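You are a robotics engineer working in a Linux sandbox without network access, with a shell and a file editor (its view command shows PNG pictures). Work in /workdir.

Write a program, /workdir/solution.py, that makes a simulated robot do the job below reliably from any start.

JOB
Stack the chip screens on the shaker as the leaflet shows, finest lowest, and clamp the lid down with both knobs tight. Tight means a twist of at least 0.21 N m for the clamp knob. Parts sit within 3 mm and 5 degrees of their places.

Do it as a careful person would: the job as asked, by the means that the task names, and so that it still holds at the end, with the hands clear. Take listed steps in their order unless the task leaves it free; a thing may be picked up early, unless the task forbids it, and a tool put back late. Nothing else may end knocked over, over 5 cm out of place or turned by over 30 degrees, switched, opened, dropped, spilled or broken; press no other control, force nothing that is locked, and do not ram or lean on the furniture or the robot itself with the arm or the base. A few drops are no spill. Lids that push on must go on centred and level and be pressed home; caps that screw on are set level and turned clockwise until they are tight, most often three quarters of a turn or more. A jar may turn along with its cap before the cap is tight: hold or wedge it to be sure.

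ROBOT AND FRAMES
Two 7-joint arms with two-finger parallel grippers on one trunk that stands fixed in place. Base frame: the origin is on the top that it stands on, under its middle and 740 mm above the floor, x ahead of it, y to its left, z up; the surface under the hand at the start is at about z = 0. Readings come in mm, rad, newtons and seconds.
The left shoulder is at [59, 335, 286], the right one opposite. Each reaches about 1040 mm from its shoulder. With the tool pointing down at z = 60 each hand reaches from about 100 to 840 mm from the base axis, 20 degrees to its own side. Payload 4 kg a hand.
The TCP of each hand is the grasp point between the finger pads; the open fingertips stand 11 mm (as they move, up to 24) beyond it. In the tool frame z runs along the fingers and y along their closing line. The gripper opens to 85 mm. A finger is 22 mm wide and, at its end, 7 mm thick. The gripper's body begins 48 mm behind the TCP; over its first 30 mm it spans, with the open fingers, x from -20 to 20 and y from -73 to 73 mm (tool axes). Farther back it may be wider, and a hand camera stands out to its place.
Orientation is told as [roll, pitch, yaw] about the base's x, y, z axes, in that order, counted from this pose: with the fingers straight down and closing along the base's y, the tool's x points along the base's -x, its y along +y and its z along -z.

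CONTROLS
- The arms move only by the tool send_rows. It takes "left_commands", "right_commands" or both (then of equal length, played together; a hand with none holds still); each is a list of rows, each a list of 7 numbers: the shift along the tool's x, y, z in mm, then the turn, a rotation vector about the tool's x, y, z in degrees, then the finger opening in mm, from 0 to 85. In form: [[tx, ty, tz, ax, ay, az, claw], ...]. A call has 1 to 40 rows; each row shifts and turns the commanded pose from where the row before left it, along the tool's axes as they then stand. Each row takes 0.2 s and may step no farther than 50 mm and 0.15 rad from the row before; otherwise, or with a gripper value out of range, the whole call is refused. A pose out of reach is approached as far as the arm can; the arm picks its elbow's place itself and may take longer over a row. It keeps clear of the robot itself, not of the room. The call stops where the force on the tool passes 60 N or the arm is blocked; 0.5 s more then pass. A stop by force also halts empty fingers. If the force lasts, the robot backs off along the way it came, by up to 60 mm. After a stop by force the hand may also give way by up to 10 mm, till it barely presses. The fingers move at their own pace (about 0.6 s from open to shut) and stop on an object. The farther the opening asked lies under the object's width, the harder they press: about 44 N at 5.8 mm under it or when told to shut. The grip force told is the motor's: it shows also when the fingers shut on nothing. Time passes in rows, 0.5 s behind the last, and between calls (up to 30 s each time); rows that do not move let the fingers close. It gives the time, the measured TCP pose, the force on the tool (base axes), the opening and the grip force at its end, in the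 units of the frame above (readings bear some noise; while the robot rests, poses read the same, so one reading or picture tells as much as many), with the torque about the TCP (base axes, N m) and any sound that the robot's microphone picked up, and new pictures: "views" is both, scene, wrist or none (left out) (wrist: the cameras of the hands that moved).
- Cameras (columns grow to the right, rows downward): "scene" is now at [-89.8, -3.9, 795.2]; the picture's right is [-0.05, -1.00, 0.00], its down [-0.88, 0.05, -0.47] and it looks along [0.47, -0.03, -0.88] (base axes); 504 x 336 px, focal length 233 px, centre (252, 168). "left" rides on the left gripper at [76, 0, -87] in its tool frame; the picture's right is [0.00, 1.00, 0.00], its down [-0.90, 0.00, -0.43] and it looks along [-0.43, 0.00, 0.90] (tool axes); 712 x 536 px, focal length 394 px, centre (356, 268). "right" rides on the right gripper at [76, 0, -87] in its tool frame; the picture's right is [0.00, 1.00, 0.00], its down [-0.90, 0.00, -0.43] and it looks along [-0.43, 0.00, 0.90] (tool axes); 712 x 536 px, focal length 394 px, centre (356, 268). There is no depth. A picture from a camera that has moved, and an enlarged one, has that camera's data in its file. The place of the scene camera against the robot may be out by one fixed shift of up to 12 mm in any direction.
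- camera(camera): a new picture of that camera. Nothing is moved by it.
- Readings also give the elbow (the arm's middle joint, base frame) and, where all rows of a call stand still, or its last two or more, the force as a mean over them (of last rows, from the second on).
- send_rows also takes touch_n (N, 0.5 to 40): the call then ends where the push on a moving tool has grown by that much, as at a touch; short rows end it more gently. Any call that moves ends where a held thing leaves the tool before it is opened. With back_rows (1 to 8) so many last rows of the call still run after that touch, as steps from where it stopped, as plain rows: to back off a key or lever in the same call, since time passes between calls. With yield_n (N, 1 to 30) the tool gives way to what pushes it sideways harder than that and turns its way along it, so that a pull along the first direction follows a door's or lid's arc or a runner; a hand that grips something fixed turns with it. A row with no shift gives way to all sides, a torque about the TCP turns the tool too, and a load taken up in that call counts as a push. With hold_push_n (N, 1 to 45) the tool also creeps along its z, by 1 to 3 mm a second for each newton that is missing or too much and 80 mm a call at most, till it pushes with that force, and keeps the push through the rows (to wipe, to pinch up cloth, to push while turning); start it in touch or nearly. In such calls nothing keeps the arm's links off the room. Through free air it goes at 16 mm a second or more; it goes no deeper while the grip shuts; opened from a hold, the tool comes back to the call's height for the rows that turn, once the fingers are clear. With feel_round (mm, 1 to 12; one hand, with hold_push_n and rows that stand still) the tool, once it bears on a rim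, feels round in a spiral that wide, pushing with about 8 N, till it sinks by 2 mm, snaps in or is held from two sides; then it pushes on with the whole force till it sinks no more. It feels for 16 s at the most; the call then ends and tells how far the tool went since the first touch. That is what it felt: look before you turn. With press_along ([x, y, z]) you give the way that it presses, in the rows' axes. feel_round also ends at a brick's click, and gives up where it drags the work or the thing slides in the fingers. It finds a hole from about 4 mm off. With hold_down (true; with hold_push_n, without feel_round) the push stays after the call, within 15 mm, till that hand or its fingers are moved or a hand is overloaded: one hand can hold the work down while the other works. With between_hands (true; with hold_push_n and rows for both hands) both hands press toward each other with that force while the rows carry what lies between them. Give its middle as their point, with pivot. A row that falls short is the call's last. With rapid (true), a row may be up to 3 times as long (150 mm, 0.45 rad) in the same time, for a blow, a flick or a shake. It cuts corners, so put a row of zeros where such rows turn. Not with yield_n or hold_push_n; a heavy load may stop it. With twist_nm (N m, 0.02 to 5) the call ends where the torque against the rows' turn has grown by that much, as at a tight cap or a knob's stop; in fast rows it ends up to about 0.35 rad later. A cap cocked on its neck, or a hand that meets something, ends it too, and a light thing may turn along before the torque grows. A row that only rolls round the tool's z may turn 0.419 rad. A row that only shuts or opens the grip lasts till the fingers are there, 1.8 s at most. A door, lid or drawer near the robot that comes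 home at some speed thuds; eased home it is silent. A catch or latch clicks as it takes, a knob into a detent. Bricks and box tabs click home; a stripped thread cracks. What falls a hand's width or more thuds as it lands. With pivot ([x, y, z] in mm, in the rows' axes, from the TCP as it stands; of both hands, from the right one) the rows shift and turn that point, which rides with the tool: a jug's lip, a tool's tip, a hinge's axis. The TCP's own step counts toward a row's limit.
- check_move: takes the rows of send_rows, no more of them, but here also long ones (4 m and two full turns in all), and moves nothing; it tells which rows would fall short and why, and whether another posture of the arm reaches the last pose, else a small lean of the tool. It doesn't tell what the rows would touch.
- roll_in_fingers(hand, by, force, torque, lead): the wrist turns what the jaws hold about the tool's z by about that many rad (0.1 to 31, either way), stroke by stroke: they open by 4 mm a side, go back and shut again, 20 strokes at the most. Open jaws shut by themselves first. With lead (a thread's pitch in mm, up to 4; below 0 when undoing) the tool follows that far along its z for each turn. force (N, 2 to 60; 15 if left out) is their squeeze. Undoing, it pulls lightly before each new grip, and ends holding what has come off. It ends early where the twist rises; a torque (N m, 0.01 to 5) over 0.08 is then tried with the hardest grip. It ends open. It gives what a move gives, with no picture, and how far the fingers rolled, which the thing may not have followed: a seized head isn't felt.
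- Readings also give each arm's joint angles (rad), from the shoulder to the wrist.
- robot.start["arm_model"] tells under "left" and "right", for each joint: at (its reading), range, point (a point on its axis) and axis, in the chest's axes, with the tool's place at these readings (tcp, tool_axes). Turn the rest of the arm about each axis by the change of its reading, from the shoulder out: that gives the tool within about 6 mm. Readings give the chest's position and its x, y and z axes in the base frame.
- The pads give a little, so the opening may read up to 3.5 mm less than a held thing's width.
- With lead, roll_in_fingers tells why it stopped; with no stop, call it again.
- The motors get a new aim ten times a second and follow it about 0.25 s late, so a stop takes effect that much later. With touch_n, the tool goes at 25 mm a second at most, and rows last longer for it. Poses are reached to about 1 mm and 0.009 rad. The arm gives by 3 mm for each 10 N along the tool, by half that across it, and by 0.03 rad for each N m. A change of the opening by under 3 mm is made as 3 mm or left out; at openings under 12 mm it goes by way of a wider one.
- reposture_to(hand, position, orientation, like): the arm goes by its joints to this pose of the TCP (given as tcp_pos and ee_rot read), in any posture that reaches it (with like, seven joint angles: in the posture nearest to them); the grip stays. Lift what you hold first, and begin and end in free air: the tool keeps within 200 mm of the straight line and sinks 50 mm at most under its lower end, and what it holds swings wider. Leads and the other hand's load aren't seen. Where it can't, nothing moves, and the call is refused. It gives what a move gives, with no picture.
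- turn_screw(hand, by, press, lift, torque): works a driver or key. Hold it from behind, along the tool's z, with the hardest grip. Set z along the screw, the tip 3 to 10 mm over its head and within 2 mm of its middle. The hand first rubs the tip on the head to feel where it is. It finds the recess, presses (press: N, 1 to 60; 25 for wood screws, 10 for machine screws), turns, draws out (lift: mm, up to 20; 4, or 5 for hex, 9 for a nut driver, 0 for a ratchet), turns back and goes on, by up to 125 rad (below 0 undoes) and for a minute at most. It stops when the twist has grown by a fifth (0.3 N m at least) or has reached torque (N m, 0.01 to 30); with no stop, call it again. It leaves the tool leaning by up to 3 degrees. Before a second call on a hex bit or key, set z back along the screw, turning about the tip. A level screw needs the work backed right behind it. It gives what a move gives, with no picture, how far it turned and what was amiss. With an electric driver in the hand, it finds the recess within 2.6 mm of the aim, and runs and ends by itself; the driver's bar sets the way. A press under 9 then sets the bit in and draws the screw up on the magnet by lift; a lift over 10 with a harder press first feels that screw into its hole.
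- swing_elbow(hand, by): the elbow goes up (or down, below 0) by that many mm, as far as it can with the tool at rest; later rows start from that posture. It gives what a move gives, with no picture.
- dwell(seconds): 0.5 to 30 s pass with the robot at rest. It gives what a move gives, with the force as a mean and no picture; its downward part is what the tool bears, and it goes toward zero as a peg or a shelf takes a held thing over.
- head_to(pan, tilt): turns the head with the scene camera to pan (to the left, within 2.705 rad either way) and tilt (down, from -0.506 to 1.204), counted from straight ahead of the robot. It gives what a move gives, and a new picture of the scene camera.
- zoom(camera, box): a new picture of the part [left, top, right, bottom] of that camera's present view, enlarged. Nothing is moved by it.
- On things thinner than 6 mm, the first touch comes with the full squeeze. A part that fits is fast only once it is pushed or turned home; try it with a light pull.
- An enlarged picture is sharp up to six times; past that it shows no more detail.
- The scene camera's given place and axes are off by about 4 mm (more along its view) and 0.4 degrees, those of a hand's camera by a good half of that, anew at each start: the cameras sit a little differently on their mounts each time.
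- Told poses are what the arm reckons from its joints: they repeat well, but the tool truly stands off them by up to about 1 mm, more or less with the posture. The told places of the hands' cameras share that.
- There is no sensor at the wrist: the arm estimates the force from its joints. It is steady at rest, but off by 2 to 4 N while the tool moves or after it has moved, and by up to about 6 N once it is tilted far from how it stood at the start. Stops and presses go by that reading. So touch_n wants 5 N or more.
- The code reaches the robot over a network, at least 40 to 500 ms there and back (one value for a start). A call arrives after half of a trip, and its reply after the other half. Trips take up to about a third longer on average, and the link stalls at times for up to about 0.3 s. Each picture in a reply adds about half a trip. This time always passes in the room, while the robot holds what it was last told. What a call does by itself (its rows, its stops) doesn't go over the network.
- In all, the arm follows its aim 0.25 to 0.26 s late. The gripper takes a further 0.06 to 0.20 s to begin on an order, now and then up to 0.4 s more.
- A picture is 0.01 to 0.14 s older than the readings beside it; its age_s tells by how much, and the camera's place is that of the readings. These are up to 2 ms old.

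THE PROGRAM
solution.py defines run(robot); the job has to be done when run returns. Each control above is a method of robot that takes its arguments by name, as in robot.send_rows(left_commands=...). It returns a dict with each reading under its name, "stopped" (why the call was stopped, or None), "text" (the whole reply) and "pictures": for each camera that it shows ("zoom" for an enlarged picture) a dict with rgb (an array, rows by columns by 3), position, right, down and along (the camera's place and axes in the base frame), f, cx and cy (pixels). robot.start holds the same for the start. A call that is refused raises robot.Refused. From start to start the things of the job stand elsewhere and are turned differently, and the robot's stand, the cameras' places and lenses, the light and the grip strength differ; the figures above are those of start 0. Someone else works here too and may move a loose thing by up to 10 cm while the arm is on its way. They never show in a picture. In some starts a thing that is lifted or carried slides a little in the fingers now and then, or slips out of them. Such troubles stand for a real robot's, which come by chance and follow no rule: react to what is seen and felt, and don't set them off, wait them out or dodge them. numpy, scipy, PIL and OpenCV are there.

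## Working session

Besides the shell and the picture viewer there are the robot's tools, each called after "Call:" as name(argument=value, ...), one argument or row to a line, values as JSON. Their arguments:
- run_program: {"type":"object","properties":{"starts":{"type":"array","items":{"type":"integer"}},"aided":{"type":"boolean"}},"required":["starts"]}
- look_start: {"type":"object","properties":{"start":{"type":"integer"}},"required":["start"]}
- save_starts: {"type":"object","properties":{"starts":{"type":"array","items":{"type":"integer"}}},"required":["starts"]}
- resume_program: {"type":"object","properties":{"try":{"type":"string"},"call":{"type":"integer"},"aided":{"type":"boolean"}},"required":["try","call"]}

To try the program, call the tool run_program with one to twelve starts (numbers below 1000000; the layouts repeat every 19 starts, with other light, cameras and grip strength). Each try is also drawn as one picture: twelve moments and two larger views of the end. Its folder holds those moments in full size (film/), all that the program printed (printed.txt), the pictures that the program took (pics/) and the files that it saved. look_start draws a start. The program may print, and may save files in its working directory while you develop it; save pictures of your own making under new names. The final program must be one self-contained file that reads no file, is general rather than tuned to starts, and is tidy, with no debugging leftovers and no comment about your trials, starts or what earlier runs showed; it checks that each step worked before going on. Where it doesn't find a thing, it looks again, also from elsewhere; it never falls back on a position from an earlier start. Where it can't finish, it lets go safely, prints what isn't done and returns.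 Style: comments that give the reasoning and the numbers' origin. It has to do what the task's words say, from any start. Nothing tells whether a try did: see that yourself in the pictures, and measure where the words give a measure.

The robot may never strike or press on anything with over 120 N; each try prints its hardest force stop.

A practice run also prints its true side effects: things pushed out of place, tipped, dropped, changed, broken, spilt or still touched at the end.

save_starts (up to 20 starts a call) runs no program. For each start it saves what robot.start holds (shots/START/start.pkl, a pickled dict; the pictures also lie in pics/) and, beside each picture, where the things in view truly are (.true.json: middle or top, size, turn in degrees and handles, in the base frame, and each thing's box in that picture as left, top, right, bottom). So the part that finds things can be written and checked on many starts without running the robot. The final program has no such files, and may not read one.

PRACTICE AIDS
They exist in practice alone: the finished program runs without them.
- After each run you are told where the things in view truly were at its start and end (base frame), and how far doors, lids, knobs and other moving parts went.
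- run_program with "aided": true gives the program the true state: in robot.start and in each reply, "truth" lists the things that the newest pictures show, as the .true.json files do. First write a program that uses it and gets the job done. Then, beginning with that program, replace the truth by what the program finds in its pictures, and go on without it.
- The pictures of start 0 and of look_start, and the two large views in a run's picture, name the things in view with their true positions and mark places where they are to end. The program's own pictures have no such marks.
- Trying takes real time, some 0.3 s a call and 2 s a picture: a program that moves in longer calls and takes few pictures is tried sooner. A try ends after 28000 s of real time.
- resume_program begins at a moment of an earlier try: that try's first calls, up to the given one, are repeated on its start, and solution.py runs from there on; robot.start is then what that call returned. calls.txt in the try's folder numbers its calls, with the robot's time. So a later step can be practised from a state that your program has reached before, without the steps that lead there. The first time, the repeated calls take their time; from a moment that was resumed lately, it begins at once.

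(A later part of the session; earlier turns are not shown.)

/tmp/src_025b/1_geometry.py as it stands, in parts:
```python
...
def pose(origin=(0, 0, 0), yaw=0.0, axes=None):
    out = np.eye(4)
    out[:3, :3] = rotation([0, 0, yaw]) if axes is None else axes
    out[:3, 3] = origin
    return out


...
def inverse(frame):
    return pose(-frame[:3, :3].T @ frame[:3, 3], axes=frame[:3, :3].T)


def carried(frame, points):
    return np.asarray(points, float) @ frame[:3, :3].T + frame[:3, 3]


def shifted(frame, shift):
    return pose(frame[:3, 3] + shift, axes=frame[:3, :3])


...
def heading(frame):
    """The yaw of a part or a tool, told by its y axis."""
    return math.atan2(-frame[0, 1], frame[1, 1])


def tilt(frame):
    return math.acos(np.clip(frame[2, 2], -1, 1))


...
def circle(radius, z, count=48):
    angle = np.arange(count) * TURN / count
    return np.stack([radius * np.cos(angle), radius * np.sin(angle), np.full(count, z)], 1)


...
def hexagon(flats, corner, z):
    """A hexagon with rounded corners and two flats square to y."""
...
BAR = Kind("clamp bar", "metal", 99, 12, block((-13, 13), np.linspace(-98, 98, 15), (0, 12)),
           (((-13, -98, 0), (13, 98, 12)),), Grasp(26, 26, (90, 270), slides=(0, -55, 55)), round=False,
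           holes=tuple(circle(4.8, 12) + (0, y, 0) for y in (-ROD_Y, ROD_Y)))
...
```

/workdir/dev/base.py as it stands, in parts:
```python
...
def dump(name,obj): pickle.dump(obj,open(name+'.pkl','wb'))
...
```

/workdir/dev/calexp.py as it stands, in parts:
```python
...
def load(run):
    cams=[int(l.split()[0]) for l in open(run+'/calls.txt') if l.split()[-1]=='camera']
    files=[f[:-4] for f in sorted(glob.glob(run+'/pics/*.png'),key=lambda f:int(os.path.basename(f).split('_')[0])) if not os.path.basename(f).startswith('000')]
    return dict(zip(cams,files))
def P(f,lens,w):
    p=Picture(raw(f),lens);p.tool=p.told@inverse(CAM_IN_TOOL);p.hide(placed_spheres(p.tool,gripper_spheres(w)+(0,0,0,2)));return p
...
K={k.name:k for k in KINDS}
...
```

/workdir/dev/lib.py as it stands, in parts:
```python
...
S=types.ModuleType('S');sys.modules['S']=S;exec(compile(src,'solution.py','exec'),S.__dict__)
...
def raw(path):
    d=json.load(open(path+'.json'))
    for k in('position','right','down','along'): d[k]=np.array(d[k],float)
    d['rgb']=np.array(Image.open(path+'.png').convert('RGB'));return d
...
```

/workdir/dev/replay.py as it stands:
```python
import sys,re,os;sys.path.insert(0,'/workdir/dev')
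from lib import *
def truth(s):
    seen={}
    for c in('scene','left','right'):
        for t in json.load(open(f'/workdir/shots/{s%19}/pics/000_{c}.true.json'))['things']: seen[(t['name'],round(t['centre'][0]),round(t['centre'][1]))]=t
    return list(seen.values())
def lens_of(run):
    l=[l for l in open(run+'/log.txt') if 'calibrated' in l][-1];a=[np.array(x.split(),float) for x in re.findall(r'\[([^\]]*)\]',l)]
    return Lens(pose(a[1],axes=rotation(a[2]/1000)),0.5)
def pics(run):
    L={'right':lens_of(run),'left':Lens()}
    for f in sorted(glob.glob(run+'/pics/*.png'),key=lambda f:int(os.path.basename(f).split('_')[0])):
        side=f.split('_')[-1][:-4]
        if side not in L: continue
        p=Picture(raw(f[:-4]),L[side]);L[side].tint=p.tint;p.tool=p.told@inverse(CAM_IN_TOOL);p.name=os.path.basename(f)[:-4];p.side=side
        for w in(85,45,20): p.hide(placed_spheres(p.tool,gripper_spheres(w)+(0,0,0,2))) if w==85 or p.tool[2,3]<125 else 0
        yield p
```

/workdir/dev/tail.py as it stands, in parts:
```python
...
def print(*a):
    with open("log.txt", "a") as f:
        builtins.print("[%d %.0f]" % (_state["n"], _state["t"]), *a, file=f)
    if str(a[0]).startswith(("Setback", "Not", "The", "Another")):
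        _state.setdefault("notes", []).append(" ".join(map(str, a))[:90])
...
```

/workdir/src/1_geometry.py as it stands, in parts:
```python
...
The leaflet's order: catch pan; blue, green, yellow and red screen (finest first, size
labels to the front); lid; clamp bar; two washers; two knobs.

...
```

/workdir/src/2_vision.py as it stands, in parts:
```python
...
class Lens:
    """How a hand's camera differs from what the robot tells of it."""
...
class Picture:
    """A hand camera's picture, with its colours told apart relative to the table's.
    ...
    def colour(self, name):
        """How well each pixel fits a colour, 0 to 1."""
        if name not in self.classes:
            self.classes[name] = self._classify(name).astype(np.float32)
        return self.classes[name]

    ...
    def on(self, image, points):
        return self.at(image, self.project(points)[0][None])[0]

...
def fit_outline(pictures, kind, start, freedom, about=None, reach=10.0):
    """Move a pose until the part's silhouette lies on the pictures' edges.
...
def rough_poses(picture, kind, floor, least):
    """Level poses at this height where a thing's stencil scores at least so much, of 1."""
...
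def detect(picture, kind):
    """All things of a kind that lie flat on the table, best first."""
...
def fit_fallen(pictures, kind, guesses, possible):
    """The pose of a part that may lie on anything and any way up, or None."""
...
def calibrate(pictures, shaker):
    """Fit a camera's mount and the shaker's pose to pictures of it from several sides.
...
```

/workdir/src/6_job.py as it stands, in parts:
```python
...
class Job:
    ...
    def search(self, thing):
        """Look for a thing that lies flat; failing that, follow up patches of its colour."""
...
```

View /tmp/m.png

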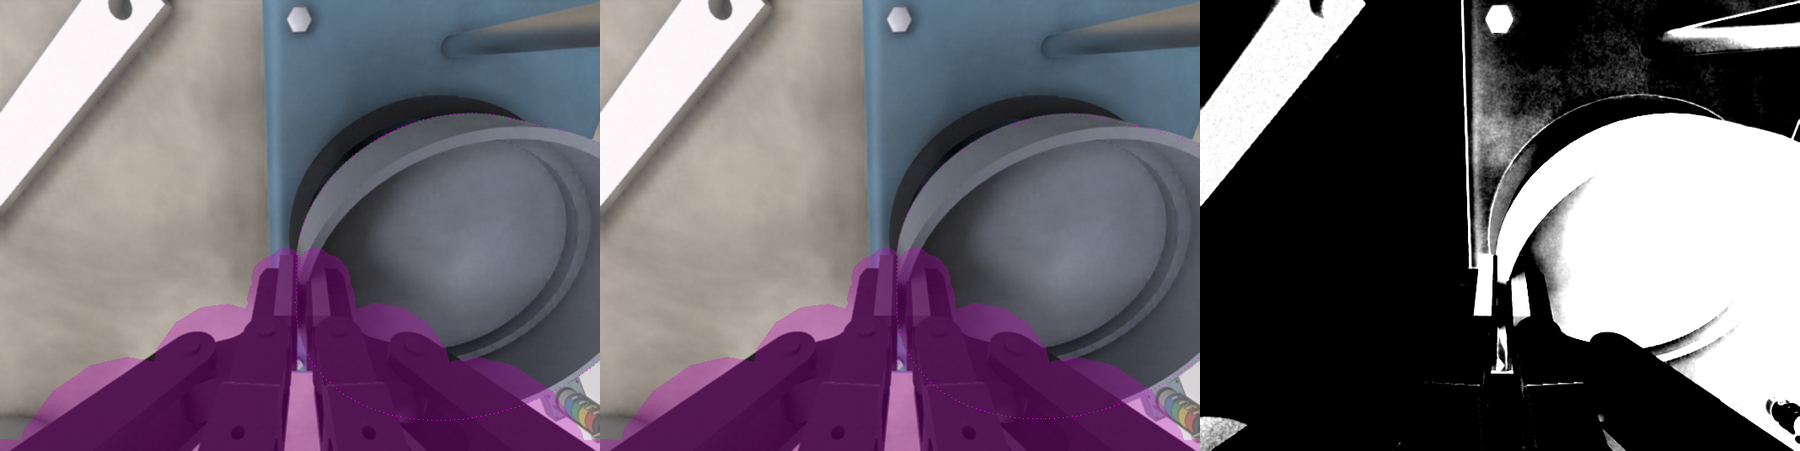

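```bash
cd /workdir; cat > dev/gripset.py <<'EOF'
"""collect grip pictures (file, lens mount, tint, width, kind, stage) of runs"""
import sys;sys.path.insert(0,'/workdir/dev')
from calexp import *
from replay import lens_of
def collect(run):
    M=load(run);log=open(run+'/log.txt').read().split('\n');L=lens_of(run);out=[];stage=0;tints={}
    l=[l for l in log if 'calibrated' in l][0];n=int(l[1:].split()[0]);cnt=int(l.split()[-1])
    a=[np.array(x.split(),float) for x in re.findall(r'\[([^\]]*)\]',l)];sh=pose((*a[3],0),float(l.split()[-3]))
    L.tint=Picture(raw(run+'/pics/000_right'),L).tint
    for c,f in M.items():
        if f.endswith('right'): tints[c]=L.tint;L.tint=Picture(raw(f),L).tint
    if '025' in run:
        cs=[c for c in tints if c<=n][-cnt:];L=calibrate([P(M[c],Lens(tint=tints[c]),85) for c in cs],sh)[0]
    for i,l in enumerate(log):
        if re.search(r'\] fit |relay',l): stage=0 if '025' in run else 1
        m=re.search(r'  grip (.*?) r ([\d.]+)',l)
        if not m: continue
        c=int(l[1:].split()[0]);stage+=1
        tool=P(M[c],L,0).tool
        if stage==1 or stage==2: lean=math.pi-tilt(tool)
        if lean<.05 and stage>1: out.append((M[c],L.mount,tints[c],float(m.group(2)),m.group(1),stage,sh))
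    return out
if __name__=='__main__':
    pickle.dump(sum(map(collect,sys.argv[2:]),[]),open(sys.argv[1],'wb'))
EOF
python dev/gripset.py /tmp/s1.pkl runs/025_start* & python dev/gripset.py /tmp/s2.pkl runs/026_start*; wait
cat > /tmp/t1.py <<'EOF'
import sys;sys.path.insert(0,'/workdir/dev')
from calexp import *
R=pickle.load(open('/tmp/s1.pkl','rb'))+pickle.load(open('/tmp/s2.pkl','rb'))
rng=np.random.default_rng(0);res={}
for f,mount,tint,w,name,stage,sh in R:
    k=K[name]
    if k.grasp.width!=4: continue
    p=P(f,Lens(mount,.5,tint),w);tool=p.tool;pads=tool@pose((0,0,17))
    off=max((-58.2,58.2),key=lambda off:p.on(p.colour(k.colour),carried(tool,circle(58,4)+(0,off,0))).mean())
    nom=pose(carried(tool,(.5,off,40)),0)
    for fy in (3,.3,.05):
        for rep in range(2):
            st=shifted(nom,tool[:3,:3]@(rng.normal(size=3)*(.5,.3,.7)))
            ft=fit_outline([p],k,st,(6,fy,6,.003,.003,.05),pads,5)
            if ft.support>.7: res.setdefault((name=='catch pan',fy),[]).append((carried(inverse(tool),ft.pose[:3,3])-(0,off,40))*(1,np.sign(off),1))
for key,d in sorted(res.items()):
    d=np.array(d);print(key,len(d),'x',np.percentile(d[:,0],[0,5,50,95,100]),'y',np.percentile(d[:,1],[0,5,50,95,100]),'z',np.percentile(d[:,2],[0,2,10,50,90,98,100]))
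EOF
cat > /tmp/t2.py <<'EOF'
import sys;sys.path.insert(0,'/workdir/dev')
from calexp import *
import dataclasses
R=pickle.load(open('/tmp/s1.pkl','rb'))+pickle.load(open('/tmp/s2.pkl','rb'))
for nm in('washer','lid','knob'):
  ps=[(P(f,Lens(mount,.5,tint),w),f[5:18]) for f,mount,tint,w,name,stage,sh in R if name==nm and stage==2][::2 if nm!='knob' else 1]
  shapes={'':K[nm].outline}
  if nm=='knob':
    for fl,co,top,tz,hub in [(30.6,7,28.4,18.5,11),(30.6,6,28.4,18.5,11),(30.6,8,28.4,18.5,11),(30.6,7,29.4,19,11),(30.6,7,27.4,18.5,11),(30.2,6,28.4,18.5,11),(30.2,5,28.4,18.5,11),(30,4,28.4,18.5,11)]:
        shapes[(fl,co,top,tz)]=np.vstack([circle(hub, 0, 24), hexagon(fl, co, 7), hexagon(fl, co, tz), hexagon(top, co-1, 20)])
  for key,o in shapes.items():
    k=dataclasses.replace(K[nm],outline=o);d=[]
    for p,run in ps:
        tool=p.tool;nom=pose(carried(tool,(0,0,k.grasp.height)),heading(tool))
        ft=fit_outline([p],k,nom,(6,3,6,.003,.003,.05),tool@pose((0,0,17)),5)
        d.append([*(carried(inverse(tool),ft.pose[:3,3])-(0,0,k.grasp.height)),ft.support,ft.error*100])
    d=np.array(d);print(nm,key,len(d),np.median(d,0),d.std(0))
EOF
python /tmp/t1.py > /tmp/a.txt & python /tmp/t2.py; wait; cat /tmp/a.txt
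```

```text
washer  25 [ 0.54 -0.03 -1.3   1.    3.72] [0.67 0.26 0.56 0.01 1.87]
lid  10 [ 0.4   0.15 -1.39  0.92 10.13] [0.64 0.27 0.5  0.1  4.06]
knob  42 [-1.27 -0.01  0.64  1.    6.34] [0.99 0.44 1.03 0.06 4.6 ]
knob (30.6, 7, 28.4, 18.5) 42 [ 0.01 -0.01 -0.99  1.    5.72] [0.93 0.4  0.95 0.05 5.16]
knob (30.6, 6, 28.4, 18.5) 42 [-0.19  0.02 -0.9   1.    8.97] [0.98 0.44 1.01 0.06 4.15]
knob (30.6, 8, 28.4, 18.5) 42 [ 0.18 -0.01 -1.37  1.    4.08] [0.89 0.4  0.92 0.05 5.9 ]
knob (30.6, 7, 29.4, 19) 42 [-0.71 -0.03  0.27  1.    6.2 ] [0.96 0.42 0.99 0.06 4.78]
knob (30.6, 7, 27.4, 18.5) 42 [ 0.14 -0.01 -1.43  1.    6.75] [0.92 0.42 0.95 0.06 4.81]
knob (30.2, 6, 28.4, 18.5) 42 [ 0.37  0.01 -1.45  1.    8.23] [0.99 0.43 1.01 0.07 4.22]
knob (30.2, 5, 28.4, 18.5) 42 [ 0.34  0.01 -1.36  1.   11.3 ] [0.7  0.45 0.67 0.05 4.96]
knob (30, 4, 28.4, 18.5) 42 [ 0.52  0.01 -1.69  1.   14.8 ] [0.68 0.47 0.62 0.07 3.24]
(False, 0.05) 317 x [-0.62 -0.41  0.27  1.12  2.02] y [-0.79 -0.45 -0.    0.48  0.81] z [-2.13 -1.82 -1.56 -0.72  0.21  1.21  6.94]
(False, 0.3) 316 x [-0.66 -0.38  0.27  1.13  2.24] y [-0.7  -0.49 -0.09  0.41  1.16] z [-2.04 -1.86 -1.57 -0.82  0.16  1.21  6.9 ]
(False, 3) 317 x [-0.69 -0.39  0.31  1.16  2.33] y [-1.08 -0.73 -0.25  0.35  1.08] z [-2.2  -2.05 -1.69 -0.92  0.19  1.5   6.33]
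(True, 0.05) 90 x [-0.52 -0.16  0.34  1.37  1.71] y [-0.42 -0.36  0.03  0.58  0.76] z [-6.16 -5.21 -1.93 -0.85  0.51  1.13  1.4 ]
(True, 0.3) 90 x [-0.6  -0.22  0.35  1.29  1.79] y [-0.7  -0.47 -0.02  0.45  0.85] z [-5.92 -4.8  -1.91 -0.88  0.16  0.88  1.36]
(True, 3) 90 x [-0.58 -0.05  0.42  1.28  1.82] y [-1.89 -1.69 -0.45  0.25  0.41] z [-6.83 -5.98 -5.08 -1.42 -0.42  0.04  0.26]
```

```bash
cd /workdir; for s in runs/026_start*; do echo $s $(grep -h calibrated $s/log.txt | sed 's/.*\] 1.0 //'); grep -h -A1 "fit clamp bar" $s/log.txt | head -1 | sed 's/.*tool yaw/   yaw/'; grep -h -B1 "set down clamp bar\|inspect clamp bar" $s/log.txt | grep -v "^--\|grip clamp bar l" | sed 's/^\[[0-9 ]*\] *//; s/clamp bar//; s/| \[[^|]*$//' | tail -5 | cut -c1-80 | tr '\n' ' '; echo; done
```

```text
runs/026_start123 [364.69 64.53] -0.0046 0.27 6
   yaw -82 -90
grip  r 26.0  | [ 0.6 -0.2  0.9] [ 0.  -0.   0.5] s0.84 v0.54 e0.16  set down  [0 0] -0.6 [ 0.6 -0.1] [-0.2 -0.1  1.6] inspect  [ 0.2 -0.7 -2.1] [-0.6 -0.   0.2] s0.91 v1.00 e0.20 
runs/026_start124 [414.91 -83.75] 0.0038 0.23 6
   yaw -23 -90
grip  r 26.0  | [ 0.6 -1.   0.5] [-0.  -0.  -0.1] s0.76 v0.56 e0.21  set down  [0 0] 11.9 [ 0.3 -0.7] [-0.6 -0.3 -0.3] grip  r 26.0  | [ 0.7 -0.7  1. ] [-0. -0. -0.] s0.78 v0.53 e0.20  set down  [0 0] -0.9 [0.2 0.8] [1.2 1.1 3. ] inspect  [-0.3  0.1 -1.5] [-0.1 -0.1  0.2] s0.77 v1.00 e0.14 
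runs/026_start125 [415.34 -85.18] 0.0001 0.24 6
   yaw -96 -90
grip  r 26.0  | [0.2 0.4 0.7] [ 0.  -0.1 -0. ] s0.76 v0.52 e0.18  set down  [0 0] 11.9 [-0.2 -0.2] [ 0.2 -0.1 -1.1] grip  r 26.0  | [0.4 0.2 0.4] [ 0.  -0.1 -0. ] s0.78 v0.52 e0.17  set down  [0 0] -0.2 [ 0.6 -0.1] [-0.5 -0.8  2.4] inspect  [ 1.2 -1.2 -1.5] [-0.6  0.  -0.1] s0.84 v1.00 e0.20 
runs/026_start126 [415.43 -85.48] 0.0 0.23 6
   yaw -154 -90
grip  r 26.1  | [ 0.1 -0.5  3.6] [ 0.  -0.1 -0.1] s0.83 v0.53 e0.21  set down  [0 0] 12.6 [ 0.7 -0.2] [-0.1 -0.1  0.6] grip  r 26.1  | [ 0.  -0.6  3.8] [ 0.  -0.1 -0.2] s0.86 v0.56 e0.17  set down  [0 0] -0.2 [0.1 0. ] [-0.2 -1.   1.3] inspect  [ 0.4 -1.4 -0.6] [ 0.2 -0.  -0.2] s0.91 v1.00 e0.24 
runs/026_start127 [ 415.42 -185.64] 0.0006 0.19 5
   yaw -122 -90
grip  r 25.9  | [-0.2 -0.7  1.9] [ 0.  -0.   0.5] s0.81 v0.55 e0.18  set down  [0 0] 10.6 [0.6 0.4] [ 0.6  0.2 -0.5] grip  r 25.9  | [ 0.1 -0.8  2.1] [-0.  -0.   0.6] s0.81 v0.53 e0.17  set down  [0 0] 3.2 [0.2 0.3] [-0.9 -1.9 -0.1] inspect  [-0.   0.7 -2.7] [-0.7 -0.1  0.4] s0.89 v1.00 e0.17 
runs/026_start128 [415.64 64.99] -0.0003 0.21 5
   yaw -157 -90
grip  r 25.8  | [ 0.8 -0.5 -0.2] [-0.  -0.1  0.2] s0.82 v0.53 e0.20  set down  [0 0] 12.2 [-0.1 -0.3] [-0.6  0.6 -1.5] grip  r 25.8  | [ 1.  -0.3  0.4] [ 0.  -0.2  0.3] s0.81 v0.50 e0.22  set down  [0 0] -0.2 [-0.1  0.2] [-1.2  0.6  1.8] inspect  [-0.4 -0.6  0.6] [0.2 0.1 0.2] s0.90 v1.00 e0.24 
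runs/026_start129 [365.22 -84.65] -0.0004 0.23 6
   yaw -138 -90
grip  r 25.8  | [1.1 1.1 2. ] [-0.  -0.1 -0.1] s0.77 v0.51 e0.17  set down  [0 0] -0.6 [ 0.5 -0. ] [0.9 0.4 1.6] inspect  [ 0.1 -1.2 -1.2] [-0.5  0.   0. ] s0.81 v1.00 e0.21 
runs/026_start130 [ 415.71 -284.87] 0.0018 0.26 4
   yaw -67 -90
set down  [0 0] 0.5 [ 0.4 -0.7] [ 0.5 -0.8 -1.7] grip  r 26.0  | [ 0.7 -0.2  1.3] [ 0.  -0.1  0.1] s0.80 v0.54 e0.15  set down  [0 0] -1.2 [-0.3 -0. ] [ 1.  -2.   0.9] inspect  [-0.2 -1.1 -2.2] [-0.8 -0.3  0.3] s0.89 v1.00 e0.19 
runs/026_start131 [ 415.05 -384.09] 0.0019 0.25 4
   yaw 129 90
grip  r 25.8  | [ 0.5 -0.1  0.1] [ 0.  0. -0.] s0.74 v0.50 e0.20  set down  [0 0] 12.7 [-0.1  0.5] [-0.7  3.1 -0.4] grip  r 25.8  | [ 0.7 -0.2  0.1] [ 0.  -0.  -0.1] s0.80 v0.52 e0.17  set down  [0 0] -0.1 [0.1 0.1] [-1.   3.3 -2.1] inspect  [-0.2  1.2 -0. ] [ 1.5 -0.   0.3] s0.88 v1.00 e0.18 
runs/026_start132 [415.42 -84.99] -0.0016 0.22 6
   yaw -152 -90
grip  r 25.9  | [ 0.6 -0.7  0.4] [-0.  -0.  -0.1] s0.73 v0.51 e0.19  set down  [0 0] -0.0 [ 0.4 -0.1] [ 1.2 -1.4  0.7] inspect  [ 0.7 -0.5 -0.5] [ 0.  -0.2 -0. ] s0.81 v1.00 e0.18 
```

```bash
cd /workdir; cat > /tmp/t3.py <<'EOF'
import sys;sys.path.insert(0,'/workdir/dev')
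from calexp import *
from replay import lens_of
run='runs/026_start125';M=load(run);L=lens_of(run);L.tint=Picture(raw(M[min(M)]),L).tint
for a,b in((354,361),(362,371),(379,388),(398,404),(405,411)):
    ps=[P(f,L if f.endswith('right') else Lens(tint=L.tint),85) for c,f in M.items() if a<=c<=b]
    print(a,b,[f[-5:] for c,f in M.items() if a<=c<=b],[[(f.pose[:2,3].round(1),round(f.support,2)) for f in detect(p,BAR)] for p in ps])
    guesses=[g for p in ps for fl in(0,20,40) for g in rough_poses(p,BAR,fl,.25)]
    out=[];orig=S.best_fit
    def bf(*a,**k): f=orig(*a,**k);out.append(f);return f
    S.best_fit=bf;w=S.fit_fallen(ps,BAR,guesses,lambda g:carried(g,BAR.outline)[:,2].min()>-5);S.best_fit=orig
    print('   ',[(round(math.degrees(tilt(f.pose))),round(f.pose[2,3]),round(f.merit,2)) for f in out])
EOF
python /tmp/t3.py | sed 's/np.float64//g; s/array//g'
```

```text
354 361 ['right', 'right', 'right'] [[(([351.5, 200.3]), (1.0))], [(([351.4, 200.8]), (0.62))], [(([351.4, 200.4]), (1.0))]]
    [(3, 0, (0.88)), (3, 0, (0.88)), (2, 0, (0.88)), (4, 0, (0.89)), (1, 0, (0.87)), (3, 0, (0.88)), (3, 0, (0.88)), (3, 0, (0.88)), (4, 0, (0.89)), (1, 0, (0.87)), (23, 2, (0.21)), (21, 2, (0.06)), (10, 3, (0.17)), (7, 1, (0.37)), (10, 3, (0.18)), (23, 1, (0.19)), (45, 13, (0.31)), (12, -6, (0.02)), (11, 1, (0.11)), (8, 2, (0.13))]
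362 371 ['right', 'right', 'right'] [[(([351.9, 200.4]), (0.62))], [], [(([351.6, 200.5]), (0.64))]]
    [(1, 0, (0.52)), (2, 0, (0.53)), (2, 0, (0.53)), (1, 0, (0.52)), (1, 0, (0.53)), (36, 10, (0.27)), (43, 12, (0.47)), (37, 8, (0.29)), (14, 2, (0.07)), (43, 12, (0.58)), (1, 0, (0.52)), (2, 0, (0.52)), (2, 0, (0.52)), (2, 0, (0.52)), (1, 0, (0.52)), (17, -4, (-3.0)), (35, 6, (0.33)), (43, 12, (0.54)), (36, 10, (0.27)), (43, 12, (0.55))]
379 388 ['right', 'right', 'right'] [[(([351.8, 200.3]), (0.6))], [], [(([351.7, 200.5]), (0.63))]]
    [(2, -1, (0.58)), (2, -1, (0.57)), (2, -1, (0.62)), (2, -1, (0.58)), (2, -1, (0.55)), (11, -3, (-0.19)), (43, 11, (0.51)), (61, 0, (0.53)), (32, 4, (0.28)), (43, 11, (0.58)), (13, -4, (-0.16)), (4, -4, (0.05)), (15, 1, (0.11)), (43, 11, (0.42)), (43, 11, (0.58)), (2, -1, (0.56)), (2, -1, (0.59)), (69, 15, (0.73)), (2, -1, (0.6)), (2, -1, (0.56))]
398 404 ['right', 'right', 'right'] [[(([351.6, 200.5]), (0.61))], [], [(([351.6, 200.6]), (0.67))]]
    [(1, 0, (0.54)), (0, 0, (0.54)), (1, 0, (0.54)), (0, 0, (0.54)), (0, 0, (0.54)), (36, 10, (0.25)), (76, -3, (-0.12)), (36, 10, (0.27)), (11, 1, (0.06)), (44, 12, (0.59)), (25, -6, (-0.23)), (12, 1, (0.01)), (36, 10, (0.27)), (17, 0, (-0.02)), (44, 12, (0.57)), (1, 0, (0.54)), (1, 0, (0.54)), (1, 0, (0.54)), (0, 0, (0.54)), (0, 0, (0.54))]
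405 411 ['right', 'right', 'right'] [[(([351.2, 200.5]), (0.76))], [(([351.2, 200.5]), (0.62))], [(([351.4, 200.4]), (1.0))]]
    [(0, -1, (0.59)), (0, -1, (0.61)), (0, -1, (0.59)), (0, -1, (0.62)), (0, -1, (0.61)), (10, 2, (0.19)), (19, 1, (0.16)), (19, 1, (0.25)), (10, 2, (0.19)), (40, 11, (0.5)), (0, -1, (0.6)), (0, -1, (0.59)), (40, 11, (0.72)), (0, -1, (0.61)), (0, -1, (0.6)), (10, 3, (0.19)), (43, 12, (0.28)), (19, 1, (0.21)), (71, 20, (0.28)), (40, 11, (0.57))]
```

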